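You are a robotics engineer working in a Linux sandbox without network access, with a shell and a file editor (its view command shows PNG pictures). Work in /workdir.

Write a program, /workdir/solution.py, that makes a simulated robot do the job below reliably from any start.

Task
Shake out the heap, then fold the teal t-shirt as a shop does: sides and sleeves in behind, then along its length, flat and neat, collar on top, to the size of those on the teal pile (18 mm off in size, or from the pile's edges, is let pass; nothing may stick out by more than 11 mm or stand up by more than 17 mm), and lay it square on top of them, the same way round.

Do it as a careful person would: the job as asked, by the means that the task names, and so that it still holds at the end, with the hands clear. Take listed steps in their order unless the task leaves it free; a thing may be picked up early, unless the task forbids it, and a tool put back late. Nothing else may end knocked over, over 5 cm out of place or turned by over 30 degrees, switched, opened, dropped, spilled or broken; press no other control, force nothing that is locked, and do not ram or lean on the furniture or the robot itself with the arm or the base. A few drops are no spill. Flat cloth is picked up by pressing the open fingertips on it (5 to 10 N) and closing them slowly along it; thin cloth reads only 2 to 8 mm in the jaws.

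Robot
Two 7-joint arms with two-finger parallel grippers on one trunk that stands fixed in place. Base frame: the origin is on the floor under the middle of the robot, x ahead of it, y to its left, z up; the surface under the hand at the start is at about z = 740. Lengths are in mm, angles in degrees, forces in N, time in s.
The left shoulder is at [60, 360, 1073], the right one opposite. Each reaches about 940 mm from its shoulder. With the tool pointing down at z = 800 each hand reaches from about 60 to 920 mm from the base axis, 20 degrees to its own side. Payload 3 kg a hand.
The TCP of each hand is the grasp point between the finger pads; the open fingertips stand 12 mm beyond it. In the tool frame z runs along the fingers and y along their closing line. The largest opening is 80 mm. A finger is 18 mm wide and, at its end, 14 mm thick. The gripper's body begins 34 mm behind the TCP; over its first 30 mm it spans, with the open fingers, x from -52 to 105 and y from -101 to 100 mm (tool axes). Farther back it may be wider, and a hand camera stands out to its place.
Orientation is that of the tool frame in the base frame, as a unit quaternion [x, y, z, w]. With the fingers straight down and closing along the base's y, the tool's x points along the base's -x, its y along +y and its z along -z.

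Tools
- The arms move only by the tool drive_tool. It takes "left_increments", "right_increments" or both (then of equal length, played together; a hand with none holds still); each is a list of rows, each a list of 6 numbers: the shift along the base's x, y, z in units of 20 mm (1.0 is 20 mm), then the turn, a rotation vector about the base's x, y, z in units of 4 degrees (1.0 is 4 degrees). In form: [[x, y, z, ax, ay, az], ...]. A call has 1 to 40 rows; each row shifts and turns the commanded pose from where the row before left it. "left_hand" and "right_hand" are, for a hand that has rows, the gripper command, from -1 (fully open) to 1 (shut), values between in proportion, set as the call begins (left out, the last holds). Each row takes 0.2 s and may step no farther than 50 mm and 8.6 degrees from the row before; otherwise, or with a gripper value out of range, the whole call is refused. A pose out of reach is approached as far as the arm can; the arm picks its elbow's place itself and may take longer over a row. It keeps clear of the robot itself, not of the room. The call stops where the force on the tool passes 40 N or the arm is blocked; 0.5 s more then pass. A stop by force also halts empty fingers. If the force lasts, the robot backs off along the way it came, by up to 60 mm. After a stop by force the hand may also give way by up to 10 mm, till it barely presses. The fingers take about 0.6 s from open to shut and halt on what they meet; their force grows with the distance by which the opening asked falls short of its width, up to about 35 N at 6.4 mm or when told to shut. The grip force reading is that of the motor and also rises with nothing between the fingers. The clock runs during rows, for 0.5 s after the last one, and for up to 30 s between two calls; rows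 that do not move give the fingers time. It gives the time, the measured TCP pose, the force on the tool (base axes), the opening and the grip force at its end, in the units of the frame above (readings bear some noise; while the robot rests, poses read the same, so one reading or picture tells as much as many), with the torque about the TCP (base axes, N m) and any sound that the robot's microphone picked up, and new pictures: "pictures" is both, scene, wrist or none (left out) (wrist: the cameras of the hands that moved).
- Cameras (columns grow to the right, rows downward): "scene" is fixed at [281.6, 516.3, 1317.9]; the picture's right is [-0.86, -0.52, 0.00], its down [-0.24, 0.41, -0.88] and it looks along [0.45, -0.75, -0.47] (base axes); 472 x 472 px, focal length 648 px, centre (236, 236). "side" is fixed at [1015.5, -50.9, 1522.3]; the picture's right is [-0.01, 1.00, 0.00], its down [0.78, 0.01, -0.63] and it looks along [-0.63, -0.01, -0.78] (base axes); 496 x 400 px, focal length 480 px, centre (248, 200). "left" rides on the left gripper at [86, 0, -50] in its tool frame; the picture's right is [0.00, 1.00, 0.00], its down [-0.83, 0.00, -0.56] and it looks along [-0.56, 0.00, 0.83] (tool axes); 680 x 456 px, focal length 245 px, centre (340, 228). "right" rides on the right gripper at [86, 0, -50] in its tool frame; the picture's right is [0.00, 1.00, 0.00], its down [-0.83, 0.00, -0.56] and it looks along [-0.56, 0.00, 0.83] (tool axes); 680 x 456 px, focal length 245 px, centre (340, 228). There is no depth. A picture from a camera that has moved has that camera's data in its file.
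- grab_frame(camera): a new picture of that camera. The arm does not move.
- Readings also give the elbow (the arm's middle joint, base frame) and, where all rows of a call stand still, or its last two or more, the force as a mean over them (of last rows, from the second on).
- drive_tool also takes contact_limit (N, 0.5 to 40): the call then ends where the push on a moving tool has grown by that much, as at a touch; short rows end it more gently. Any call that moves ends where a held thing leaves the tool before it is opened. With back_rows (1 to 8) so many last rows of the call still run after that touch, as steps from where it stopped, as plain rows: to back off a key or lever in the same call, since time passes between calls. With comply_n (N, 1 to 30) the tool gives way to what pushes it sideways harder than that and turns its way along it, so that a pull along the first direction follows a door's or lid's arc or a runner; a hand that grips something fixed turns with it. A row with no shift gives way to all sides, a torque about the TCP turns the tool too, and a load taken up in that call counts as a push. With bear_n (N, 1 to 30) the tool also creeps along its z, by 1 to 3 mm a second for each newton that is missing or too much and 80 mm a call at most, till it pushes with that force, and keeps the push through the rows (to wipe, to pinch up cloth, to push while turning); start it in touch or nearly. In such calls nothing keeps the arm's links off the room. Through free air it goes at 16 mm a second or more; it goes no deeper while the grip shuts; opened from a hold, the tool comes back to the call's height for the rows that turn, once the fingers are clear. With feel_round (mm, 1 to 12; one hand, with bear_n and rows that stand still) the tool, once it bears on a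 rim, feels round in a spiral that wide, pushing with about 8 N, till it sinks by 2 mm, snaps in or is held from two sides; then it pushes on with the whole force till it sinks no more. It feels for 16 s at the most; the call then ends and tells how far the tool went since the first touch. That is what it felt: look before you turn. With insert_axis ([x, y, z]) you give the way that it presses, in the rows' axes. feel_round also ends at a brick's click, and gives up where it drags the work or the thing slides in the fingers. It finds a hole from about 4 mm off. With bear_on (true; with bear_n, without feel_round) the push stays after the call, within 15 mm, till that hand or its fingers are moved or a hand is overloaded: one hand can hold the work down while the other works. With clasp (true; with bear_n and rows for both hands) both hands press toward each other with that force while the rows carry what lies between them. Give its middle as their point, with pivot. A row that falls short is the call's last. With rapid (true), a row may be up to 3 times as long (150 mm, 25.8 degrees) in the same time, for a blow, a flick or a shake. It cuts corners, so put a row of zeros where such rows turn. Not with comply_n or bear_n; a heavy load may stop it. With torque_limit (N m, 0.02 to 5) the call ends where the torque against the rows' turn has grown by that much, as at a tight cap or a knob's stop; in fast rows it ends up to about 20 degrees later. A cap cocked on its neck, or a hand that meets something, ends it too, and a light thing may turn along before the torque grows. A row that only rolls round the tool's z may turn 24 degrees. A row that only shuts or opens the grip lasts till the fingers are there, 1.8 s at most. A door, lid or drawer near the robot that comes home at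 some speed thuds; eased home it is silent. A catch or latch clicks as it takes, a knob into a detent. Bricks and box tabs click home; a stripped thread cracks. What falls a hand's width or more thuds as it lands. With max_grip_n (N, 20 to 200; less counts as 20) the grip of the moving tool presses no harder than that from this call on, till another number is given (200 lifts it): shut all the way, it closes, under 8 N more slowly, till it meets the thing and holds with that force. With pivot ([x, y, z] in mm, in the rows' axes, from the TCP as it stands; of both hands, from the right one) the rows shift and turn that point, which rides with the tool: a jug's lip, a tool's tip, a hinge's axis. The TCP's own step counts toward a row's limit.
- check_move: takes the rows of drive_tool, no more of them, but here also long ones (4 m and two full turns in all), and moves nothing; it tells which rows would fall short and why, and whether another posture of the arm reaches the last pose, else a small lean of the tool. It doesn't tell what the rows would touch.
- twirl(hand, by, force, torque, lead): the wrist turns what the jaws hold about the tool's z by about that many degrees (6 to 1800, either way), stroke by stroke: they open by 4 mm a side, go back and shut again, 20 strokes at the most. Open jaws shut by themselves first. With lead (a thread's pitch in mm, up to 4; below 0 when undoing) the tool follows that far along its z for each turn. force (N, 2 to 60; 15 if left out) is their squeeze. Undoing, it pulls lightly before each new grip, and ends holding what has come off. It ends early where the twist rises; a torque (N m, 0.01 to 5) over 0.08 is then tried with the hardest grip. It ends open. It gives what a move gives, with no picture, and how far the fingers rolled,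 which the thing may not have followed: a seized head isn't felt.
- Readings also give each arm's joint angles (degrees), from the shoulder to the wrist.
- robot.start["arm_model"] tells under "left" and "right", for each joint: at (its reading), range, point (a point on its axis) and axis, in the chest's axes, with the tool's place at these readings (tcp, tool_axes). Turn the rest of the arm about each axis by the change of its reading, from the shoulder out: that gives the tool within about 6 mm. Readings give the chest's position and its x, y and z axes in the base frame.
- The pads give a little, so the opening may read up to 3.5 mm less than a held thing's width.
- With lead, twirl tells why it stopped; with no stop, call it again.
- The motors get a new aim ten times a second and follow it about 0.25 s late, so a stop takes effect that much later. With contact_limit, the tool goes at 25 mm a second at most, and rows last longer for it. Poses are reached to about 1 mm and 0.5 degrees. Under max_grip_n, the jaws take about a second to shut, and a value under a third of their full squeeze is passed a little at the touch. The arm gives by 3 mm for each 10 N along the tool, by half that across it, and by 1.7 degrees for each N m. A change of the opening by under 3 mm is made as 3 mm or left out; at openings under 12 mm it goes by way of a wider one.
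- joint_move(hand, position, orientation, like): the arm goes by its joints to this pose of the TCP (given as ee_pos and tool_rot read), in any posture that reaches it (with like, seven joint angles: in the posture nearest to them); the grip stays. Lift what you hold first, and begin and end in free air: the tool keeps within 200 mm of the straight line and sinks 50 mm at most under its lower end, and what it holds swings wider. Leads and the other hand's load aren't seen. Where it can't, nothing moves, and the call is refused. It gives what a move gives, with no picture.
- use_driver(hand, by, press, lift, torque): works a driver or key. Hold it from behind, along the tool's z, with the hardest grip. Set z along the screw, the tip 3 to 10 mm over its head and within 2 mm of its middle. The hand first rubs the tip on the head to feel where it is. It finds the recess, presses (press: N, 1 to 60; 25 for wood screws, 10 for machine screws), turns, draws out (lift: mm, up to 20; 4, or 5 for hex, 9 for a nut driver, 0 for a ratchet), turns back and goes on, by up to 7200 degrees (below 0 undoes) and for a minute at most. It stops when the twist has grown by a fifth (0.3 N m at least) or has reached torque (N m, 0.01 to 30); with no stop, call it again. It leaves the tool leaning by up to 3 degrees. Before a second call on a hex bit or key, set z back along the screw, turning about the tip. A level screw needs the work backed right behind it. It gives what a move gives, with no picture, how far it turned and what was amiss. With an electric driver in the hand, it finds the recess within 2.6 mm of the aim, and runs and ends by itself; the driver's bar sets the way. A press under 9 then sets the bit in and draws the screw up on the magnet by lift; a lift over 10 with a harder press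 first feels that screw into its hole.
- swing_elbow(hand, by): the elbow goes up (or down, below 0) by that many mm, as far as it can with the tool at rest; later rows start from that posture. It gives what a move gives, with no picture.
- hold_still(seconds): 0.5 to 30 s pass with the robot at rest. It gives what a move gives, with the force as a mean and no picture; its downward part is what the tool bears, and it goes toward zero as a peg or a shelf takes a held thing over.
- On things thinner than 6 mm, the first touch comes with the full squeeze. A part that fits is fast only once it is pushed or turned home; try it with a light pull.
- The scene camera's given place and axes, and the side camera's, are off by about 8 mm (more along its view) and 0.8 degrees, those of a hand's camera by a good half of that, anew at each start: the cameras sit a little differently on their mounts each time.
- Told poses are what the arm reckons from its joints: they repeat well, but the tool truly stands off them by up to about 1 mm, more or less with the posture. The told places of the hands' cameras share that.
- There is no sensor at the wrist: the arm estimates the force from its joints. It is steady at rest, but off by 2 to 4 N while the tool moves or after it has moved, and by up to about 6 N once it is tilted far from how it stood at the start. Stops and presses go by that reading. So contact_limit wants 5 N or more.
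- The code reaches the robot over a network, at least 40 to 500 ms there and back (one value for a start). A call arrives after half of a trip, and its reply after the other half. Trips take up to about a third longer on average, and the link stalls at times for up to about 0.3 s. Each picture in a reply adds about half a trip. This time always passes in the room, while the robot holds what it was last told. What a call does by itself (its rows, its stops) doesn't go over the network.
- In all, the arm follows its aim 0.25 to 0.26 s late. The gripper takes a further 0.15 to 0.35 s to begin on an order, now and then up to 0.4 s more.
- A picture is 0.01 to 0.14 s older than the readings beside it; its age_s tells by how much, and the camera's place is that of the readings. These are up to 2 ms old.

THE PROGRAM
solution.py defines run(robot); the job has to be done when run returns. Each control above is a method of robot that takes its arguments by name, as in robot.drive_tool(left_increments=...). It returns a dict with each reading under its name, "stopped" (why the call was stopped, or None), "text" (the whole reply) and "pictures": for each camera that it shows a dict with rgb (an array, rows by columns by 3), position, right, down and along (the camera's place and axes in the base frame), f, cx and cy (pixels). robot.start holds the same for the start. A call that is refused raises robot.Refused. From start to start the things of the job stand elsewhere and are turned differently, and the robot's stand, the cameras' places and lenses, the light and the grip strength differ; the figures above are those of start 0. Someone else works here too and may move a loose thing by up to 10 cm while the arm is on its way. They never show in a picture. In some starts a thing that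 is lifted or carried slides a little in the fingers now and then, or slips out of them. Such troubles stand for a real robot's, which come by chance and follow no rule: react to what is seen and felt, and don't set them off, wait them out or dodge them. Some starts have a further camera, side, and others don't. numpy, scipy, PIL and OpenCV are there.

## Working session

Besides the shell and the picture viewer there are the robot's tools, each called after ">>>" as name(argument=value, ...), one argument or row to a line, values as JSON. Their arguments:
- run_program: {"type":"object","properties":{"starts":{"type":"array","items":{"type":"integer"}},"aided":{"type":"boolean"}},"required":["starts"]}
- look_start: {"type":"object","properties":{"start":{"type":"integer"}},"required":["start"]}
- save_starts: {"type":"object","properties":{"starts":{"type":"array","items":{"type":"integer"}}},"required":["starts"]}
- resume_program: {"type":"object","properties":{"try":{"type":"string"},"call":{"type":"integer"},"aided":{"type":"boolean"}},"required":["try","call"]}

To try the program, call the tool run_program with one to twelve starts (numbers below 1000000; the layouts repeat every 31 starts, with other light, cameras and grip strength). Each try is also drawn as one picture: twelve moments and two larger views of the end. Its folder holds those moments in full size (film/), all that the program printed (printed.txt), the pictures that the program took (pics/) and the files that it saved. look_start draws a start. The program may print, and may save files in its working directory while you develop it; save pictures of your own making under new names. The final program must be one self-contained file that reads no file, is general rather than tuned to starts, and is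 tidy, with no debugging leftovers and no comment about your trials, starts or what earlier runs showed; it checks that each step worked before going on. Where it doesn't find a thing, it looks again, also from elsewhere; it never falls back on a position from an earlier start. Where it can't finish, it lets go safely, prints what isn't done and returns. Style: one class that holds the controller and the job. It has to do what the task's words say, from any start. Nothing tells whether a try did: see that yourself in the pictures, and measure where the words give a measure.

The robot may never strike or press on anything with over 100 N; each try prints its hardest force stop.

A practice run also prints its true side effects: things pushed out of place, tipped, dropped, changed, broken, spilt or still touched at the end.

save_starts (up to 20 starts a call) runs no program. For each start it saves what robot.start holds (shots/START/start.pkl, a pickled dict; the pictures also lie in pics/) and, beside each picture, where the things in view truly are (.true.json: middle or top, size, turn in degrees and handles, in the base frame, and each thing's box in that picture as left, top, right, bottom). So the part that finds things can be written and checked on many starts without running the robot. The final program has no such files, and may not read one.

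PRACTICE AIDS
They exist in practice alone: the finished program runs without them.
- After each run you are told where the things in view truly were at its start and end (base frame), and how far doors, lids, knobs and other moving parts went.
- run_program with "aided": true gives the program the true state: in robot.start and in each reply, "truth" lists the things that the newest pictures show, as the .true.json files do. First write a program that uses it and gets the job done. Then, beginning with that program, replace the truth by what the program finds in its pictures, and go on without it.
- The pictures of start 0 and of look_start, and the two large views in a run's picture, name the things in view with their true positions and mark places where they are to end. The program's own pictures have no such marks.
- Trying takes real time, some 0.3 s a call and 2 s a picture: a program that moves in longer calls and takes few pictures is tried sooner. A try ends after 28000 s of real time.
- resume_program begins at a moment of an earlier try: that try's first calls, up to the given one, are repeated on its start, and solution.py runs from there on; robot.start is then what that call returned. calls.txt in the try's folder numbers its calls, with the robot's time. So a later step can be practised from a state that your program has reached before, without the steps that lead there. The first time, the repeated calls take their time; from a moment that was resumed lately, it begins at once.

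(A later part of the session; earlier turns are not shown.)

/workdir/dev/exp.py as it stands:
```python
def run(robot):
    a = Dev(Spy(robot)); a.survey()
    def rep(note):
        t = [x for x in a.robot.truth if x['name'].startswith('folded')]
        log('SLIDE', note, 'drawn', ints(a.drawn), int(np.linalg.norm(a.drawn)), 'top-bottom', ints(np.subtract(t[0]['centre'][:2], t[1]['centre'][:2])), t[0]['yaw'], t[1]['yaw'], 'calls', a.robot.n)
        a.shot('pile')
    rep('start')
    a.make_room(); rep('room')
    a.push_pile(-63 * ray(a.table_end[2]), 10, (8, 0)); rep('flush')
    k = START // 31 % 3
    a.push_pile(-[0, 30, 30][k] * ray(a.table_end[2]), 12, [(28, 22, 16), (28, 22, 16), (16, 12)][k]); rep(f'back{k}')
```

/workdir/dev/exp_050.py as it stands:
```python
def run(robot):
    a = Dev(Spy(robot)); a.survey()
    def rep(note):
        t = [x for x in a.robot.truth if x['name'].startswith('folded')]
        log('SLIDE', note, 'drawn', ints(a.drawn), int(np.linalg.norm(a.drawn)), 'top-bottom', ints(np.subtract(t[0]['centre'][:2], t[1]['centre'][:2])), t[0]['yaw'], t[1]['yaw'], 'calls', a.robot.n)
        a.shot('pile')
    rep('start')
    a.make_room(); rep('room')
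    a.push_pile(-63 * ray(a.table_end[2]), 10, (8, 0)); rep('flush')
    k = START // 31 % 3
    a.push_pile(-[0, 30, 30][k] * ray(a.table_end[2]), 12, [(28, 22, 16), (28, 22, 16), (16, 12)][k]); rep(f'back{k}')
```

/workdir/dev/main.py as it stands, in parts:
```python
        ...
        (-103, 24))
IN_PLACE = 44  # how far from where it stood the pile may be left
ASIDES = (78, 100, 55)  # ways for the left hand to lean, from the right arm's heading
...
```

```bash
cd /workdir; sed -n 380,720p dev/main.py
```

```text
        to = pose[:3] - 207 * z - self.shoulder[hand]
        return np.hypot(to @ z, np.linalg.norm(to - (to @ z) * z) - 88)

    def distance(self, hand, point):
        return np.linalg.norm(point[:2] - self.shoulder[hand][:2])

    def outward(self, hand, point):
        return unit(np.asarray(point[:2]) - self.shoulder[hand][:2])

    def eased(self, hand, pose):
        """The pose, leaned as far as the table lets it and at last drawn in, until the arm reaches it."""
        pose = np.array(pose, float)
        pose[2] = max(pose[2], TABLE + 10)
        out = self.outward(hand, pose)
        side = 1 if hand == "right" else -1
        pose[3] = heading(out) + side * np.clip(side * (pose[3] - heading(out)), -108, 198)
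        while self.stretch(hand, pose) < 235 and pose[4:] @ out > -30:
            pose[4:] -= 0.5 * out
        while self.stretch(hand, pose) > 713:
            if pose[4:] @ out < min(60, 14 + (pose[2] - TABLE) / 2):
                pose[4:] += 0.25 * out
            else:
                pose[:2] -= 2 * out
        return pose

    def drive(self, rows, grip=None, **options):
        """One call of drive_tool; grip gives openings in mm."""
        arguments = {h + "_increments": r for h, r in rows.items()}
        arguments.update({h + "_hand": float(np.clip(1 - w / 40, -1, 1)) for h, w in (grip or {}).items()})
        self.read = self.robot.drive_tool(**arguments, **options)
        return self.read

    def leg(self, hand, start, end, count):
        """So many poses that the arm reaches, from one pose straight to another."""
        poses = [self.eased(hand, start + (end - start) * i / count) for i in range(count + 1)]
        return [p + (start - poses[0]) * (1 - i / count) for i, p in enumerate(poses)]

    def tracks(self, paths, speed, rapid):
        """Cuts the hands' paths into equally many rows, each within a row's limits; speed is in mm a row."""
        track = {h: [self.aim[h]] for h in paths}
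        for k, step in enumerate(np.broadcast_to(speed, len(next(iter(paths.values()))))):
            ends = {h: (track[h][-1], self.eased(h, path[k])) for h, path in paths.items()}
            count = max(1, *(int(np.ceil(np.linalg.norm((b - a)[:3]) / step - 1e-6)) for a, b in ends.values()))
            while True:
                legs = {h: self.leg(h, *ends[h], count) for h in paths}
                rows = np.vstack([increments(poses) for poses in legs.values()])
                excess = max(np.linalg.norm(rows[:, 3:], axis=1).max() * 4 / 8.4,
                             np.linalg.norm(rows[:, :3], axis=1).max() * 20 / 49.8) / (3 if rapid else 1)
                if excess <= 1:
                    break
                count = max(count + 1, int(count * min(excess, 2)))
            for h in paths:
                track[h] += legs[h][1:]
        return track

    def glide(self, paths, speed=48.0, grip=None, rest=0, rapid=False, pictures="none"):
        """Moves one hand or both, in step, through poses; tells whether they got to the last."""
        track = self.tracks({h: np.atleast_2d(np.array(p, float)) for h, p in paths.items()}, speed, rapid)
        track = {h: t + t[-1:] * rest for h, t in track.items()}
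        total = len(next(iter(track.values()))) - 1
        for first in range(0, total, 40):
            part = {h: t[first:first + 41] for h, t in track.items()}
            reply = self.drive({h: increments(t).tolist() for h, t in part.items()}, grip,
                               rapid=rapid, pictures=pictures if first + 40 >= total else "none")
            cut = bool(reply["stopped"]) or "out of reach" in reply["text"]
            for h, poses in part.items():
                gaps = np.linalg.norm(np.array(poses)[:, :3] - reply[h + "_ee_pos"], axis=1)
                now = self.measured(h, poses[gaps.argmin() if cut else -1][3])
                self.aim[h] = now if cut or gaps[-1] > 25 else poses[-1]
            if cut:
                break
        return all(np.linalg.norm(self.aim[h] - t[-1]) < 12 for h, t in track.items())

    def swing(self, hand, pose, like=None):
        """Takes an empty hand to a pose by its joints, with the elbow outward unless a posture is given."""
        side = 1 if hand == "right" else -1
        self.read = self.robot.joint_move(hand=hand, position=pose[:3].tolist(),
                                          orientation=rotation(pose).as_quat().tolist(),
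                                          like=like or [-40, 5, 40, 130, 0, 50, float(-side * pose[3])])
        self.aim[hand] = self.measured(hand, pose[3])

    def travel(self, poses, grip=None, pictures="none"):
        """Takes empty hands through free air, by their joints if the straight way is barred."""
        if not self.glide(poses, 100, grip, rest=1, rapid=True, pictures=pictures):
            for h in sorted(poses, key=lambda h: -abs(poses[h][1])):
                self.swing(h, self.eased(h, poses[h]))
            require(self.glide(poses, 100, grip, rest=1, rapid=True, pictures=pictures), "a hand found no way")

    def reaches(self, paths, speed=48.0):
        """Whether the arms can glide through these poses, as far as the robot itself is in the way."""
        rows = {h + "_increments": increments(t[:41]).tolist() for h, t in self.tracks(paths, speed, False).items()}
        return "fall short" not in self.robot.check_move(**rows)["text"]

    @staticmethod
    def park(hand):
        side = 1 if hand == "left" else -1
        return np.array([500, side * 400, TABLE + 280, -side * 130, 0, 0], float)

    def withdraw(self, hands):
        """Takes empty hands away from each other, then out to their sides."""
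        for h in hands:
            apart = (self.aim[h] - self.aim[HANDS[h == "left"]])[:2]
            if np.linalg.norm(apart) < 280:
                self.glide({h: self.aim[h] + np.r_[70 * unit(apart), 40, 0, 0, 0]}, 30)
        for h in sorted(hands, reverse=True):
            self.swing(h, self.park(h))

    # ---- hands on cloth ----

    def touching(self, hand, point, yaw):
        """The pose in which both fingertips touch the table at a point, leaned as far as the reach asks."""
        way = ray(yaw + 180)  # toward the camera, which a lean the other way brings near the table
        for lean in sorted(range(-15, 33), key=abs):
            cos, sin = ray(lean)
            pose = np.r_[np.asarray(point) - 12 * sin * way, TABLE + 12 * cos + 6 * abs(sin), yaw, lean * way]
            if abs(lean) < 7 + 30 * abs(way @ self.outward(hand, point)) and 236 < self.stretch(hand, pose) < 711:
                return pose
        return None

    def grip_pose(self, hand, point, closing, slack):
        """A touching pose that closes along a heading, give or take a slack; None if out of reach."""
        azimuth = heading(self.outward(hand, point))
        side = 1 if hand == "right" else -1
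        for off in sorted(np.arange(-slack, slack + 1, 5), key=abs):
            twist = (side * (closing + off - 90 - azimuth) - 22) % 180 + 22
            pose = self.touching(hand, point, azimuth + side * twist)
            if pose is not None:
                return pose
        return None

    def holding(self, *hands):
        return all(0.9 < self.read[h + "_width"] < 25 for h in hands)

    def pinch(self, poses, opening, thick=3.0, force=7):
        """Presses the open fingertips on the cloth and closes them."""
        require(all(p is not None for p in poses.values()), "the cloth lies out of reach")
        grip = {h: opening for h in poses}
        if any(self.aim[h][2] < p[2] + 110 for h, p in poses.items()):
            self.glide({h: self.moved(h, max(p[2] + 110 - self.aim[h][2], 0)) for h, p in poses.items()}, grip=grip)
        if not self.glide({h: [p + 90 * UP, p + (thick + 25) * UP] for h, p in poses.items()}, (90, 35), grip, 1, True):
            self.travel({h: p + 90 * UP for h, p in poses.items()}, grip)
        require(self.glide({h: p + thick * UP for h, p in poses.items()}, 13), "a hand did not get to the cloth")
        still, shut = {h: [[0] * 6] for h in poses}, {h: 0 for h in poses}
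        if self.drive(still, shut, bear_n=force)["stopped"]:
            for _ in range(3):
                if not self.drive(still, shut)["stopped"]:
                    break
            force = 0
        for h in poses:
            self.aim[h] = self.measured(h, self.aim[h][3]) - 0.3 * force * UP  # the arm gives under the push
        require(self.holding(*poses), "a pinch came up empty")

    def carry(self, paths, *pace, **options):
        """Moves hands that hold the cloth."""
        arrived = self.glide(paths, *pace, **options)
        require(self.holding(*paths), "the cloth slipped out of a hand")
        require(arrived, "an arm was stopped on its way")

    def shake(self, hands, times):
        self.carry({h: [self.moved(h, -115), self.aim[h]] * times for h in hands}, 130, rapid=True)

    def abreast(self, hand, middle, half, z, yaw):
        """A hand's pose when both stand half to either side of a middle, slewed until the left one reaches."""
        for slew in range(45):
            offset = place(np.r_[0, 0, slew], half)
            if self.distance("left", middle + offset) < 885:
                break
        return np.r_[middle + (offset if hand == "left" else -offset), TABLE + z, yaw, 0, 0]

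    def lay(self, ends, way, height, tension, shakes=0, lead=0):
        """Lifts what the hands hold, and lays it down in a direction until they stand at their ends (x, y, yaw)."""
        middle, half = (ends["left"] + ends["right"])[:2] / 2, (ends["left"] - ends["right"])[:2] / 2

        def pose(h, back, z, pull=tension):
            return self.abreast(h, middle - back * way, half + unit(half) * pull / 2, z, ends[h][2])

        sweep = height - 8 + lead
        self.carry({h: [self.moved(h, 25), pose(h, sweep, height + 30 * bool(shakes))] for h in HANDS},
                   (25, 48), rest=0 if shakes else 3)
        if shakes:
            self.shake(HANDS, shakes)
        self.carry({h: [pose(h, sweep * 0.4 + 8, height * 0.4 + 13), pose(h, 22, 30), pose(h, 14, 22, 0)]
                    for h in HANDS}, (42, 30, 14))

    def let_go(self, hands, opening, rise=90):
        self.drive({h: [[0] * 6] for h in hands}, {h: opening for h in hands})
        self.glide({h: self.moved(h, rise) for h in hands}, 45)

    def lay_out(self, hand):
        """Lets the shirt hang from one hand, and lays it along the table."""
        first, end = place(self.lane, [(0, 0), (480, 0)] if hand == "left" else [(140, 0), (-30, 0)])
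        turn = np.r_[self.aim[hand][3], 0, 0]
        path = ((self.aim[hand][:2], 450), (first, 450), (end, 30))
        if not self.glide({hand: [np.r_[point, TABLE + z, turn] for point, z in path]}):
            self.glide({hand: np.r_[self.aim[hand][:2], TABLE + 70, turn]})
        self.middle = (first + end) / 2
        self.let_go([hand], 70, 120)
        self.withdraw([hand])

    def put_down(self):
        """Lays what is still held on the table, and takes both hands away."""
        laden = [h for h in HANDS if self.holding(h) and (self.aim[h][2] > TABLE + 45 or self.outline is None)][:1]
        others = [h for h in HANDS if h not in laden]
        self.let_go(others, 70, 100)
        self.withdraw(others)
        for hand in laden:
            self.lay_out(hand)

    # ---- looking ----

    def camera(self, hand):
        return corrected(self.read["pictures"][hand], self.mount[hand])

    def overhead(self, hand, point, height):
        """The pose that puts a hand's camera above a point, looking down."""
        azimuth = heading(self.outward(hand, point))
        side = 1 if hand == "right" else -1
        yaw = side * np.clip(180, side * azimuth + 150, side * azimuth + 200)
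        way = ray(yaw + 180)
        return np.r_[np.asarray(point) - 75 * way, TABLE + height - 88, yaw, 34 * way]

    def look(self, hand, point, height, z=4):
        """A top view round a point, drawn for what lies z above the table."""
        poses = {hand: self.overhead(hand, point, height)}
        other = HANDS[hand == "left"]
        if not self.holding(other):
            poses[other] = self.park(other)
        self.travel(poses, {h: 80 for h in poses}, "wrist")
        return top_view(self.camera(hand), TABLE + z, point)

    def see_pile(self, z=30):
        """Finds the top shirt of the pile from above, looking from several places if need be."""
        first = self.park("right")[:2] + (120, 140) if self.pile is None else self.pile[:2]
        for shift in ((0, 0), (-60, 120), (-60, -140), (90, 0)):
            found = find_pile(self.look("right", first + shift, 470, z))
            if found:
                self.pile, self.pile_size = found
                return True
        return False

    def shirt_outline(self, view):
        """The outline of the teal cloth that is not the pile, or None."""
        corners, eye = place(self.pile, box(*(self.pile_size + 36))), view.cam["position"]
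        shadow = [eye[:2] + (corners - eye[:2]) * (eye[2] - view.z) / (eye[2] - z) for z in (TABLE, PILE_TOP)]
        hull = cv2.convexHull(np.vstack(shadow).astype("f4"))[:, 0]
        found = outlines(view, cv2.fillPoly(view.teal.copy(), [cells(view, hull)], 0), 9000)
        return found[0] if found else None

    def survey(self):
        """Calibrates the hand cameras, and finds the pile, the heap and the table's edge."""
        shots = []
        for left, right in (([560, 250, 1200, 0, -12, 0], [540, -250, 1200, 0, -12, 0]),
                            ([600, 200, 1180, -90, 0, 15], [600, -200, 1180, 90, 0, -15]),
                            ([640, 130, 1000, -180, 20, -15], [600, -220, 1000, 175, 20, 0]),
                            ([600, 200, 1200, -180, 30, 0], [560, -220, 1200, 175, 30, 0])):
            self.travel({"left": np.array(left), "right": np.array(right)}, pictures="wrist")
            shots += [(h, self.read["pictures"][h]) for h in HANDS]
        self.mount = calibrate(shots, (650, -50))
        cams = [corrected(cam, self.mount[h]) for h, cam in shots]
        require(self.see_pile(), "the pile is not in sight")
        heaps = (self.shirt_outline(top_view(cam, TABLE + 10, (650, 0))) for cam in cams[::-2] + cams[-2::-2])
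        self.middle = next((heap.mean(0) for heap in heaps if heap is not None), self.pile[:2])
        table = find_table([top_view(cam, TABLE, (600, 50), 600, 4) for cam in cams[:4] + cams[6:]], self.middle)
        self.edge = find_edge(table, self.middle, np.arange(-80, 80, 0.5))
        self.table_end = find_edge(table, self.pile[:2], [self.edge[2] + 90])

    def see_shirt(self, model, point, height, headings=range(0, 360, 8), within=10):
        """Fits a traced model to the shirt; gives the share that fits, of what is on the table."""
        view = self.look("left", point, height)
        self.outline = self.shirt_outline(view)
        require(self.outline is not None, "the shirt is not where it was laid")
        self.frame, miss = match(model, self.outline, headings)
        on_table = local(self.edge, place(self.frame, model[0]))[:, 0] > 0
        self.model, self.middle = [part[on_table] for part in model], self.outline.mean(0)
        self.face_up = any(encloses(self.outline, middle) for middle in prints(view))
        return np.sum(miss[on_table] < within) / max(on_table.sum(), 1)

    def spot(self, point):
        """Where a point of the pattern lies, going by the part of the outline round it; also the heading there."""
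        weights = np.exp(-(np.linalg.norm(self.model[0] - point, axis=1) / 130) ** 2) + 0.004
        frame, _ = settle(self.model, self.outline, self.frame, (30, 20, 12, 8, 8), weights)
        return place(frame, point), frame[2]

    def side_line(self, v):
        """The frame of the straight line through a folded side."""
        p = local(self.frame, trace(self.outline, 3.0)[0])
        p = p[(abs(p[:, 1] - v) < 45) & (p[:, 0] > 60) & (p[:, 0] < 450)]
        require(len(p) > 50, "a folded side is not in sight")
        slope, offset = np.polyfit(p[:, 0], p[:, 1], 1)
        return np.r_[place(self.frame, (0, offset)), self.frame[2] + np.degrees(np.arctan(slope))]

    def at(self, depth, side):
        """A place given by its depth from the table's edge and its way along that edge, to the left."""
        return place(self.edge, (depth, side))

    def plan(self, gap):
        """Sets out where the shirt is drawn out (lane), spread (work) and folded (strip): a gap left of the pile."""
        near = -local(self.edge, self.shoulder["left"][:2])[0]
        free = local(self.edge, place(self.pile, box(*self.pile_size)))[:, 1].max() + gap
        self.hem_side = max(free + 17, -130)
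        self.depth = max(np.clip(200, 540 - near, 645 - near), 165)
        first = self.at(max(self.depth - 50, 150), max(self.hem_side + 110, 30))
        end = first + 581 * ray(self.edge[2] + 90)
        end -= max(self.distance("left", end) - 830, 0) * self.outward("left", end)
        self.lane = np.r_[end - 581 * unit(end - first), heading(end - first)]
        depth = max(np.clip(285, 500 - near, 615 - near), 140)
        collar, hem = self.at(depth, self.hem_side + LENGTH), self.at(max(depth, 200), self.hem_side)
        self.work = np.r_[collar, heading(hem - collar)]
        self.strip = np.r_[self.at(max(14, 350 - near) + CREASE, max(free, -130) + LENGTH), self.edge[2] - 90]

    # ---- shaking out ----

    def take_corner(self):
        """Pinches the shirt with the left hand by a sleeve, by the corner chosen before or by the sharpest one."""
        for point, height in ((self.middle, 400), (place(self.work, (240, 0)), 560), (self.pile[:2] + (0, 150), 560)):
            outline = self.shirt_outline(self.look("left", point, height, z=8))
            if outline is not None:
                break
        self.laid = outline is None
        require(not self.laid, "the shirt is not in sight on the table")
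        self.middle = outline.mean(0)
        corners = tips(outline)
        grips = [(tip - 22 * way, heading(way) + 90, 80) for tip, way in corners]
        if self.next_corner is not None:
            tip, way = min(corners, key=lambda corner: np.linalg.norm(corner[0] - self.next_corner))
            grips.insert(0, (tip - 14 * way, heading(way), 44))
        for side in (1, -1):
            frame, miss = match(sleeve(side), outline)
            if np.mean(miss < 8) > 0.84:
                grips.insert(0, (place(frame, (114, 232 * side)), frame[2] + 75 * side, 44))
        missed, self.missed, self.next_corner = self.missed, np.zeros(2), None
        for point, closing, opening in grips:
            pose = self.grip_pose("left", point, closing, 30)
            if pose is not None and local(self.edge, point)[0] > 15 and np.linalg.norm(point - missed) > 30:
                self.missed = point
                self.pinch({"left": pose}, opening)
                self.missed = np.zeros(2)
                return
        raise RuntimeError("no corner of the shirt lies within reach")

    def take_tail(self):
```

```bash
cd /workdir; sed -n 720,1040p dev/main.py
```

```text
    def take_tail(self):
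        """Shakes the shirt by the corner in the left hand, draws it along the table and takes its far end too."""
        turn = np.r_[np.clip(self.aim["left"][3], -150, -40), 0, 0]
        high, *low = (np.r_[place(self.lane, (way, 0)), TABLE + z, turn]
                      for way, z in ((-20, 575), (500, 60), (581, 60)))
        self.carry({"left": [self.moved("left", 150), high]}, 70, rapid=True)
        self.shake(["left"], 2)
        self.carry({"left": low})
        outline = self.shirt_outline(self.look("right", place(self.lane, (150, 0)), 330))
        require(outline is not None, "the shirt's tail is not in sight")
        self.middle = outline.mean(0)
        lengths = np.linalg.norm(outline - self.aim["left"][:2], axis=1)
        tip = outline[lengths.argmax()]
        way = unit(tip - outline[np.linalg.norm(outline - tip, axis=1) < 45].mean(0))
        pose = self.grip_pose("right", tip - 14 * way, heading(way), 45)
        if pose is None or lengths.max() < 385:
            self.glide({"left": self.moved("left", -25)})
            self.next_corner = tip
            raise RuntimeError("the shirt did not fall open")
        self.pinch({"right": pose}, 44)

    def lay_diagonal(self):
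        """Shakes the shirt between both hands and lays it down toward the robot; the right hand keeps its hold."""
        span = min(np.linalg.norm(self.aim["left"][:2] - self.aim["right"][:2]) + 55, 490)

        def pose(h, beyond, z, slack=0):
            half = (span - slack) / 2
            middle = self.at(self.depth + beyond, self.hem_side + 10 + half)
            return self.abreast(h, middle, half * ray(self.edge[2] + 90), z, self.aim[h][3])

        self.carry({h: [self.moved(h, 90), pose(h, 0, 440)] for h in HANDS}, 60, rapid=True)
        self.shake(HANDS, 2)
        self.carry({h: [pose(h, 210, 350), pose(h, -120, 40), pose(h, -150, 22, 15)] for h in HANDS})
        self.let_go(["left"], 70)

    def find_side(self):
        """Checks that a sleeve shows and the right hand has the hem of that side; gives how far down it holds."""
        share = self.see_shirt(sleeve(1), self.at(self.depth, self.hem_side + 280), 520,
                               self.edge[2] - 90 - np.arange(20, 70, 6))
        u, v = local(self.frame, self.aim["right"][:2])
        if share < 0.8 or not 320 < u < 520 or abs(v - 160) > 55:
            self.regrips += 1
            free = self.outline[local(self.edge, self.outline)[:, 0].argmax()]
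            self.next_corner = self.aim["right"][:2] if self.regrips % 2 else free
            raise RuntimeError("the hands did not hold a sleeve and the hem")
        return min(u + 35, 462)

    def spread(self, side, hem=462):
        """Takes shoulder and hem of one side, shakes the shirt and lays that side down last, farthest away."""
        held = {"left": np.array([60, 128]), "right": np.array([hem, 158])}
        self.pinch({h: self.grip_pose(h, self.spot(held[h] * [1, side])[0], self.frame[2] + 90, 90)
                    for h in HANDS if not self.holding(h)}, 44)
        turn = wrapped(self.work[2] - self.frame[2])
        ends = {h: np.r_[place(self.work, held[h]), self.aim[h][3] + turn] for h in HANDS}
        self.carry({h: self.moved(h, 95) for h in HANDS})
        self.lay(ends, across(ray(self.work[2])), 420, 14, 2, 25)
        self.let_go(HANDS, 50)
        share = self.see_shirt(pattern(), place(self.work, (240, 0)), 520)
        require(share > 0.42 and abs(wrapped(self.frame[2] - self.work[2])) < 30, "the shirt does not lie flat")

    def shake_out(self):
        self.take_corner()
        self.take_tail()
        self.lay_diagonal()
        self.spread(1, self.find_side())
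        if not self.face_up:
            self.spread(-1)
            require(self.face_up, "the shirt does not lie face up")

    # ---- folding ----

    def fold_near_side(self):
        held = {"left": (46, -CREASE), "right": (464, -CREASE)}
        spots = {h: self.spot(held[h]) for h in HANDS}
        self.pinch({h: self.grip_pose(h, point, turn + 90, 20) for h, (point, turn) in spots.items()}, 44)
        ends = {h: np.r_[place(self.strip, held[h]), self.aim[h][3] + wrapped(self.strip[2] - spots[h][1])]
                for h in HANDS}
        self.lay(ends, -across(ray(self.strip[2])), 385, 20, 1, 30)
        self.let_go(HANDS, 34, 70)
        body = [part[pattern(1)[0][:, 1] < 195] for part in pattern(1)]
        share = self.see_shirt(body, place(self.strip, (240, 0)), 470, within=18)
        require(share > 0.92 and self.face_up, "the first side did not fold in cleanly")

    def fold_far_side(self):
        line = self.side_line(-CREASE)
        points = {h: place(line, (local(line, self.spot((u, CREASE))[0])[0], 2 * CREASE))
                  for h, u in zip(HANDS, (46, 464))}
        way = across(ray(line[2]))
        self.pinch({h: self.grip_pose(h, points[h], heading(way), 20) for h in HANDS}, 44)
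        self.lay({h: np.r_[points[h], self.aim[h][3]] for h in HANDS}, way, 191, 20)
        self.let_go(HANDS, 34, 70)

    def see_strip(self):
        """The frame where the strip is to be folded, heading to the collar, and half the way between the pinches."""
        self.withdraw(HANDS)
        share = self.see_shirt(pattern(2), place(self.strip, (240, 0)), 450)
        require(share > 0.85 and self.face_up, "the second side did not fold in cleanly")
        axis = (self.side_line(-CREASE) + self.side_line(CREASE)) / 2
        p = local(axis, self.outline)
        hem = np.percentile(p[(p[:, 0] > p[:, 0].max() - 30) & (abs(p[:, 1]) < 80), 0], 60)
        u = (p[:, 0].min() + hem) / 2 - 11  # the collar's half lies outermost and uses up more in the bend
        v = p[abs(p[:, 0] - u) < 20, 1]
        return np.r_[place(axis, (u, (v.max() + v.min()) / 2)), wrapped(axis[2] + 180)], np.ptp(v) / 2 - INSET

    def pair(self, frame, half, z, roll=0, pitch=0):
        """Both hands to either side of a frame's axis, leaned inward, and leaned so that they reach and have room."""
        points = dict(zip(HANDS, place(frame, [(0, half), (0, -half)])))
        axes = np.r_[0, 0, frame[2]]
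        lean, out = np.array([pitch, -roll], float), local(axes, self.outward("left", points["left"]))
        while np.linalg.norm(lean) < 66 and self.stretch("left", np.r_[points["left"], z, 0, place(axes, lean)]) > 711:
            lean += 0.5 * unit(75 * out - lean)
        leans = dict(zip(HANDS, place(axes, [lean, lean * [1, -1]])))
        aside = ray(heading(self.outward("right", points["right"])) + self.aside)
        gap = (points["left"] - points["right"] - 3.5 * (leans["left"] - leans["right"])) @ aside
        leans["left"] -= min(max(self.room - gap, 0) / 3.5, 45) * aside
        return {h: leaned(points[h], z, frame[2] + turn, leans[h]) for h, turn in zip(HANDS, (-90, 90))}

    def follow(self, steps, speed, rest=0):
        """Carries the cloth with both hands close together, leaned so that the wrists have room and stay in range."""
        while True:
            choices = [*itertools.product(range(self.room, 301, 25), sorted(ASIDES, key=lambda a: a != self.aside))]
            for self.room, self.aside in choices + choices[:1]:
                poses = [self.pair(*step) for step in steps]
                paths = {h: [p[h] for p in poses] for h in HANDS}
                if self.reaches(paths, speed):
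                    break
            arrived = self.glide(paths, speed, rest=rest)
            require(self.holding(*HANDS), "the cloth slipped out of a hand")
            if arrived:
                return
            require(self.room < 300, "an arm was stopped on its way")
            self.room += 25
            gone = np.argmin([np.linalg.norm((p - self.aim["right"])[:3]) for p in paths["right"]])
            steps, speed = steps[gone:], 30

    def take_middle(self, frame, half):
        """Pinches both edges of the strip, the near one first, which then leans aside to let the other hand in."""
        points = dict(zip(HANDS, place(frame, [(0, half), (0, -half)])))
        poses = {"left": self.touching("left", points["left"], frame[2] - 90),
                 "right": self.grip_pose("right", points["right"], frame[2], 40)}
        require(all(p is not None for p in poses.values()), "the strip lies out of reach")
        self.swing("left", self.eased("left", poses["left"] + 140 * UP))
        self.pinch({"left": poses["left"]}, 76, 8, 9)
        inward = np.r_[unit(points["left"] - points["right"]), 0, 0, 0, 0]
        tight = poses["right"] + 18 * inward
        for self.room, self.aside in itertools.product(range(225, 301, 25), ASIDES):
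            aside = self.pair(frame, half, TABLE + 52)["left"]
            if self.reaches({"left": [aside] * 3, "right": [self.aim["right"], tight + 90 * UP, tight]}):
                break
        self.carry({"left": [self.moved("left", 15), aside]}, 25)
        self.travel({"right": poses["right"] + 110 * UP}, {"right": 76}, "wrist")
        outline = self.shirt_outline(top_view(self.camera("right"), TABLE + 4, points["right"]))
        require(outline is not None, "the strip's far edge is not in sight")
        p = local(frame, outline)
        crept = p[abs(p[:, 0]) < 20, 1].min() + half + INSET
        self.pinch({"right": poses["right"] + np.clip(crept, 0, 15) * inward}, 76, 8, 9)
        self.carry({"right": self.moved("right", 25)}, 25)

    def over_pile(self, u, v=0):
        return np.r_[place(self.pile, (u, v)), self.pile[2]]

    def fold_onto_pile(self):
        """Lifts the strip by its middle, so that it folds in two, and lays it on the pile from the far end."""
        frame, half = self.see_strip()
        self.take_middle(frame, half)
        span, roll, pitch = 60, 17, 10
        clear = frame + np.r_[60 * unit((600, 0) - frame[:2]), -8]
        beside = self.over_pile(20, 200)
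        self.follow([(frame, half, TABLE + 60), ((frame + clear) / 2, span + 10, TABLE + 180, 12),
                     (clear, span + 5, TABLE + 290, roll),
                     *((clear + (beside - clear) * share, span, PILE_TOP + 275, roll) for share in (0.33, 0.66, 1)),
                     (self.over_pile(FAR_END), span, PILE_TOP + 275, roll)], 32, rest=3)
        self.room = 200
        self.follow([(self.over_pile(FAR_END), span, PILE_TOP + 235, roll),
                     (self.over_pile(-3), span, PILE_TOP + 112, roll, pitch / 2),
                     (self.over_pile(-81), span, PILE_TOP + 46, roll, pitch),
                     (self.over_pile(-91), half, PILE_TOP + 30, 0, pitch)], (42, 42, 30, 14))
        self.laid = True
        self.let_go(HANDS, 44, 80)
        self.withdraw(HANDS)

    # ---- at the pile ----

    def pressing(self, u, v):
        """The right hand's pose in touch with the top of the pile; None if out of reach."""
        pose = self.touching("right", place(self.pile, (u, v)), self.pile[2] + 180)
        return None if pose is None else pose + (PILE_TOP - TABLE) * UP

    def shove(self, pose, speed):
        """Takes the right hand down to a pose's height and on to it, again where a jolt has stopped it."""
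        for _ in range(8):
            self.glide({"right": [np.r_[self.aim["right"][:2], pose[2:]], pose]}, (3, speed))
            if not self.read["stopped"]:
                return

    def shortfall(self, margin):
        """How far the pile must come for the left hand to reach over its far end."""
        hand = place(self.pile, (FAR_END + margin, 60))
        for shift in range(0, 300, 5):
            point = hand - shift * ray(self.edge[2])
            if self.stretch("left", np.r_[point, PILE_TOP + 240, 0, 64 * self.outward("left", point)]) < 712:
                break
        return shift

    def push_pile(self, goal, within, leans):
        """Pushes the pile by its lowest shirt until it stands at an offset from where it was found."""
        for lean, like in itertools.product(leans, (None, WRIST_OVER)):
            shift, before = goal - self.drawn, self.pile[:2].copy()
            if np.linalg.norm(shift) < within:
                return
            turn = 90 * round(wrapped(heading(shift) - self.pile[2]) / 90)
            axis, half = ray(self.pile[2] + turn), 107 if turn % 180 else FAR_END
            behind, end = (np.r_[before - half * axis + offset, TABLE + 19, heading(axis) + 180, lean * axis]
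                           for offset in (-28 * axis, shift - 8 * unit(shift)))
            try:
                self.swing("right", behind + 100 * UP, like)
            except self.robot.Refused:
                continue
            if self.glide({"right": behind}, 25, {"right": 80}) and abs(self.aim["right"][2] - behind[2]) < 3:
                self.shove(end, 10)
            back = self.aim["right"] - np.r_[30 * axis, 0, 0, 0, 0]
            self.glide({"right": [back, back + 110 * UP]}, 30)
            self.pile[:2] = before + shift / 2
            require(self.see_pile(30 + 20 * self.laid), "the pile is not in sight")
            self.drawn += self.pile[:2] - before
        require(np.linalg.norm(goal - self.drawn) < within, "the pile did not go where it was pushed")

    def make_room(self):
        """Plans the work; where the left hand would not reach it, nudges the pile aside and keeps close to it."""
        self.plan(38)
        if self.distance("left", place(self.work, (60, 128))) > 860:
            spare = local(self.table_end, self.pile[:2] - self.drawn)[0] - 110
            self.push_pile(-np.clip(spare, 0, IN_PLACE - 3) * ray(self.table_end[2]), 10, (8, 0))
            self.plan(12)

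    def draw_pile_near(self):
        """Finds the pile again and, if it is too far for the left hand, presses on it and draws it nearer."""
        require(self.see_pile(), "the pile is not in sight")
        for _ in range(6):
            if self.shortfall(0) == 0:
                return
            before, pose = self.pile[:2], self.pressing(-15, 0)
            require(pose is not None, "the pile lies out of reach")
            self.travel({"right": pose + 50 * UP}, {"right": 80})
            self.glide({"right": pose + 6 * UP}, 15)
            self.shove(pose + np.r_[-(self.shortfall(12) + 8) * ray(self.edge[2]), -11, 0, 0, 0], 6)
            self.glide({"right": self.moved("right", 90)}, 30)
            require(self.see_pile(), "the pile is not in sight")
            self.drawn += self.pile[:2] - before
        require(self.shortfall(-15) == 0, "the pile lies out of reach")

    def push_pile_back(self):
        self.push_pile(np.zeros(2), IN_PLACE, (28, 22, 16))

    def pat(self):
        poses = [pose for pose in itertools.starmap(self.pressing, PATS) if pose is not None]
        path = [pose + dz * UP for pose in poses for dz in (42, 7, 7, 42)]
        self.travel({"right": path[0] + 30 * UP}, {"right": 80})
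        self.glide({"right": path}, (45, 18, 18, 42) * len(poses))

    def check_stack(self):
        """Checks that the shirt keeps within the pile's edges and shows its print where the pile did."""
        view = self.look("right", self.pile[:2], 430, z=52)
        self.outline = next((o for o in outlines(view, view.teal) if encloses(o, self.pile[:2])), None)
        require(self.outline is not None, "the shirt is not on the pile")
        overhang = abs(local(self.pile, self.outline)).max(0) - self.pile_size / 2 - (11, 7)
        offsets = [abs(local(self.pile, middle) - (-45, 0)) / (25, 19) for middle in prints(view, 4000)]
        require(overhang.max() < 11 and any(offset.max() < 1 for offset in offsets),
                "the shirt does not lie square on the pile")

    def take_from_pile(self):
        pose = self.grip_pose("right", place(self.pile, (50, -40)), self.pile[2], 90)
        require(pose is not None, "the pile lies out of reach")
        self.laid = False
        self.pinch({"right": pose + (PILE_TOP - TABLE) * UP}, 80, 22)
        self.put_down()

    # ---- the job ----

    def attempt(self):
        if self.edge is None:
            self.survey()
        else:
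            if self.laid:
                self.take_from_pile()
            self.see_pile()
        self.make_room()
        self.shake_out()
        self.fold_near_side()
        self.fold_far_side()
        self.draw_pile_near()
        self.fold_onto_pile()
        self.pat()
        self.check_stack()

    def succeeds(self, step):
        try:
            step()
        except (RuntimeError, ValueError, self.robot.Refused) as trouble:
            print(f"Setback: {trouble}.")
            return False
        return True

    def persist(self, step, times, left_undone):
        """Does a step, again if need be; after a setback the hands put down what they hold."""
        for _ in range(times):
            if self.succeeds(step):
                return
            self.succeeds(self.put_down)
        print(f"Not done: {left_undone}.")

    def run(self):
        self.persist(self.attempt, TRIES, "the shirt does not lie folded on the pile")
        self.persist(self.push_pile_back, 2, "the pile is not back in its place")


def run(robot):
    ShirtFolder(robot).run()
```

```bash
cd /workdir; cat dev/exp_full.py; echo ------; cat dev/log.py; echo -----; cat dev/build.sh
```

```text
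def run(robot):
    a = Dev(Spy(robot)); a.SCAN = True; a.run()
------


import os, time, builtins, pickle
_log = open('log.txt', 'a')
def log(*a): builtins.print(*a, file=_log, flush=True)
def ints(v): return [int(round(a)) for a in np.ravel(v)]
START = int(os.getcwd().split('start')[-1].split('_')[0])
class Spy:
    def __init__(s, robot):
        s.r = robot; s.start = robot.start; s.Refused = robot.Refused; s.n = 0; s.t = robot.start['time_s']; s.truth = robot.start.get('truth'); s.pics = []
    def __getattr__(s, name):
        def f(**kw):
            t = time.time(); L = getattr(s.r, name)(**kw); s.n += 1
            hs = [h for h in HANDS if h + '_increments' in kw and name == 'drive_tool']
            import inspect
            tag = '/'.join([f.function for f in inspect.stack(0)[1:9] if f.function not in ('drive', 'glide', 'run', '<module>', 'carry', 'travel', 'w', '_run_code', 'follow')][:2])
            if hs:
                log(f"#{s.n} {tag} r{len(kw[hs[0]+'_increments'])} t={L['time_s']} ({L['time_s']-s.t:.1f}/{time.time()-t:.0f})", *[f"{h[0]}:{ints(L[h+'_ee_pos'])} F{ints(L[h+'_contact_force'])} w{L[h+'_width']}" for h in hs])
            else: log(f"#{s.n} {tag} {name}", L['text'][:160] if name == 'check_move' else '')
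            s.t = L.get('time_s', s.t)
            for l in L['text'].split('\n'):
                if not any(l.startswith(a) for a in ('time_s', 'left_', 'right_', 'chest', 'left joints', 'right joints', 'stops so far')) and hs: log('     !', l[:260])
            if L.get('truth'):
                s.truth = L['truth']
                for t in s.truth:
                    if t['name'] == 'teal t-shirt' and kw.get('pictures', 'none') != 'none' and 'survey' not in tag: log('      C', *[ints(p) for p in t['corners']], [int(np.linalg.norm(np.subtract(t['corners'][i][:2], t['corners'][i+1][:2]))) for i in (0, 1)]); log('      T', *[ints(p) for p in t['own_corners']], 'n', ints(t['neck']), t['lies_open'], t['top_z'], {k: v for k, v in t.items() if k not in ('name', 'corners', 'own_corners', 'neck', 'lies_open', 'top_z', 'centre', 'box')} or '')
            return L
        return f
    def shirt(s): return [t for t in s.truth if t['name'] == 'teal t-shirt'][0]
def snap(a, name, polys=(), pts=()):
    v = a.view
    pickle.dump((v.cam, v.z, v.origin + 520, list(polys), list(pts)), open(f'snap_{name}.pkl', 'wb'))
RUN = int(os.path.basename(os.getcwd()).split('_')[0]) if os.path.basename(os.getcwd())[0].isdigit() else int(os.environ.get('RUN', 0))
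def save(a, name):
    pickle.dump({k: v for k, v in a.__dict__.items() if k not in ('robot', 'view', 'read')}, open(f'state_{name}.pkl', 'wb')); log('STATE', name, a.robot.n)
def restore(robot, path, yaws=None):
    a = Dev.__new__(Dev); a.__dict__.update(pickle.load(open('/workdir/runs/' + path, 'rb')))
    a.robot = Spy(robot); a.read = robot.start
    a.aim = {h: a.measured(h, yaws[h] if yaws else a.aim[h][3]) for h in HANDS}
    return a
def tell(a, note='', cam='left'):
    r = a.robot.r.grab_frame(camera=cam); a.robot.n += 1
    for t in r.get('truth', []):
        if t['name'] == 'teal t-shirt':
            c = np.array(t['corners']); o = np.array(t['own_corners'])
            d = unit(a.aim['left'][:2] - a.aim['right'][:2]); mid = (a.aim['left'][:2] + a.aim['right'][:2]) / 2
            log('   @', note, 'across', ints(np.sort((c[:, :2] - mid) @ d)), 'hem', ints((o[:2, :2] - mid) @ d), 'cuffs', ints((o[2:, :2] - mid) @ d), ints(o[:, 2]), 'w', a.read['left_width'], a.read['right_width'])
def widths(a, frame):
    p = local(frame, a.outline); lo = p[:, 0].min(); out = []
    for u in range(15, 235, 25):
        v = p[abs(p[:, 0] - lo - u) < 3, 1]
        out.append(f'{v.min():.0f}/{v.max():.0f}' if len(v) else '-')
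    log('   widths', *out, 'length', int(p[:, 0].max() - lo), 'max', int(np.ptp(p[:, 1])))
def scan(a, name, centre, z=0, hand='left', height=260):
    cams = []
    for d in ((-50, 0), (0, 55), (50, 0), (0, -55)):
        a.glide({hand: a.overhead(hand, np.asarray(centre[:2]) + d, height + z)}, rapid=True, speed=100, rest=2, pictures="wrist")
        cams.append(a.camera(hand))
    pickle.dump((cams, np.asarray(centre[:2]), 740 + z), open(f'scan_{name}.pkl', 'wb'))

_print = print
def print(*a): log('PRINT', *a); _print(*a)
class Dev(ShirtFolder):
    k = 0; SCAN = False
    def look(a, *x, **k):
        a.view = super().look(*x, **k); return a.view
    def shot(a, name, polys=(), pts=()):
        a.k += 1; snap(a, f'{a.k:02d}{name}', polys, pts)
    def plan(a, gap):
        super().plan(gap); log('pile', a.pile, a.pile_size, 'edge', ints(a.edge), 'work', ints(a.work), 'strip', ints(a.strip), 'lane', ints(a.lane), 'end', ints(a.table_end), 'depth', int(a.depth))
    def see_pile(a, *x):
        r = super().see_pile(*x)
        log('PILE', r, r and (a.pile.round(1), ints(a.pile_size)), 'drawn', ints(a.drawn), [(ints(x['centre'][:2]), x['yaw']) for x in a.robot.truth or [] if x['name'].startswith('folded')])
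        return r
    def pinch(a, poses, opening, *x):
        import inspect
        if inspect.stack(0)[1].function == 'take_corner' and poses['left'] is not None: a.shot('corner', [], [poses['left'][:2]])
        super().pinch(poses, opening, *x)
        if inspect.stack(0)[1].function == 'take_middle': log('   joints', *[(ints(a.read[h + '_joint angles']), ints(a.read[h + '_elbow'])) for h in HANDS], getattr(a, 'room', 0), getattr(a, 'aside', 0), 'POSE', *[ints(p) for p in poses.values()])
    def see_shirt(a, model, *x, **k):
        import inspect
        q = super().see_shirt(model, *x, **k); name = {'find_side': 'diag', 'spread': 'flat', 'fold_near_side': 'one', 'see_strip': 'two'}.get(inspect.stack(0)[1].function, 'x')
        log('fit', name, round(q, 2), ints(a.frame), a.face_up); a.shot(name, [place(a.frame, model[0])], [a.aim['right'][:2]]); save(a, f'{a.k:02d}{name}')
        return q
    def pat(a):
        save(a, 'laid')
        if a.SCAN: scan(a, 'laid', a.pile, 41, 'right')
        super().pat()
        if a.SCAN: scan(a, 'pat', a.pile, 41, 'right')
    def check_stack(a):
        try: super().check_stack()
        finally:
            if a.outline is not None:
                widths(a, a.pile); p = local(a.pile, a.outline); log('STACK', ints(p.min(0)), ints(p.max(0)), 'print', [ints(local(a.pile, m)) for m in prints(a.view, 4000)])
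            t = a.robot.truth
            if t:
                sh = [x for x in t if x['name'] == 'teal t-shirt']; pl = [x for x in t if x['name'].startswith('folded')]
                if sh: log('   TRUE corners', *[ints(local(a.pile, c[:2])) for c in sh[0]['corners']], 'hem', *[ints(local(a.pile, c[:2])) for c in sh[0]['own_corners'][:2]], 'neck', ints(local(a.pile, sh[0]['neck'][:2])), 'top', sh[0]['top_z'] - 781, 'pile', [(ints(x['centre'][:2]), x['yaw']) for x in pl])
            a.shot('stack', [place(a.pile, box(244, 215))]); save(a, f'{a.k:02d}stack')
-----
cd /workdir; cat dev/main.py dev/log.py dev/exp.py > solution.py
```

```bash
cd /workdir; cp dev/exp.py dev/exp_050.py; cp dev/exp_full.py dev/exp.py; cp dev/main.py dev/main_051.py; sh dev/build.sh; timeout 500 python3 dev/dry.py 0 2>&1 | tail -5; tail -5 /tmp/dry_start0/log.txt; grep PILE runs/050_start29/log.txt runs/050_start7/log.txt
```

```text
#85 look/look r3 t=151.6 (1.4/0) l:[500, 400, 1020] F[0, 0, 0] w80.0 r:[588, -259, 1082] F[0, 0, 0] w80.0
     ! 
   widths -92/91 -92/92 -91/91 -91/92 -91/92 -91/92 -91/92 -91/91 - length 207 max 184
STACK [-105, -92] [102, 93] print [[-38, 1]]
STATE 06stack 85
runs/050_start29/log.txt:PILE True (array([ 556.2, -167.3,  -52.7]), [226, 198]) drawn [0, 0] [([557, -167], -140.0), ([562, -175], -143.0)]
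runs/050_start29/log.txt:PILE True (array([ 518.7, -191.4,  -56.5]), [222, 198]) drawn [0, 0] [([521, -192], -145.0), ([524, -202], -147.0)]
runs/050_start29/log.txt:PILE True (array([ 498.9, -203. ,  -60.2]), [222, 197]) drawn [-38, -24] [([502, -204], -149.0), ([506, -212], -151.0)]
runs/050_start29/log.txt:PILE True (array([ 505.6, -209.7,  -58.9]), [221, 197]) drawn [-57, -36] [([508, -211], -147.0), ([510, -218], -150.0)]
runs/050_start29/log.txt:PILE True (array([ 505. , -209.3,  -58.8]), [221, 198]) drawn [-51, -42] [([508, -211], -147.0), ([510, -218], -150.0)]
runs/050_start29/log.txt:PILE True (array([ 553.8, -170.2,  -56.9]), [221, 198]) drawn [-51, -42] [([556, -171], -145.0), ([552, -183], -147.0)]
runs/050_start7/log.txt:PILE True (array([ 525.3, -219.6,  -50.1]), [225, 199]) drawn [0, 0] [([526, -219], -138.0), ([533, -225], -140.0)]
runs/050_start7/log.txt:PILE True (array([ 489.7, -245. ,  -53.9]), [222, 199]) drawn [0, 0] [([491, -246], -142.0), ([495, -255], -145.0)]
runs/050_start7/log.txt:PILE True (array([ 471.8, -257.8,  -57.7]), [222, 198]) drawn [-36, -25] [([473, -259], -146.0), ([476, -268], -149.0)]
runs/050_start7/log.txt:PILE True (array([ 476.5, -261.5,  -56.8]), [222, 197]) drawn [-54, -38] [([477, -263], -145.0), ([479, -271], -148.0)]
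runs/050_start7/log.txt:PILE True (array([ 529. , -223.5,  -55.9]), [222, 199]) drawn [-49, -42] [([530, -224], -144.0), ([522, -235], -145.0)]
```

```bash
cd /workdir; sed -i 's/^IN_PLACE = 44/IN_PLACE = 43/; s/np.clip(spare, 0, IN_PLACE - 3)/np.clip(spare, 0, IN_PLACE - 6)/' dev/main.py; cp dev/main.py dev/main_051.py; sh dev/build.sh; grep -n "IN_PLACE" dev/main.py
```

```text
32:IN_PLACE = 43  # how far from where it stood the pile may be left
952:            self.push_pile(-np.clip(spare, 0, IN_PLACE - 6) * ray(self.table_end[2]), 10, (8, 0))
972:        self.push_pile(np.zeros(2), IN_PLACE, (28, 22, 16))
```

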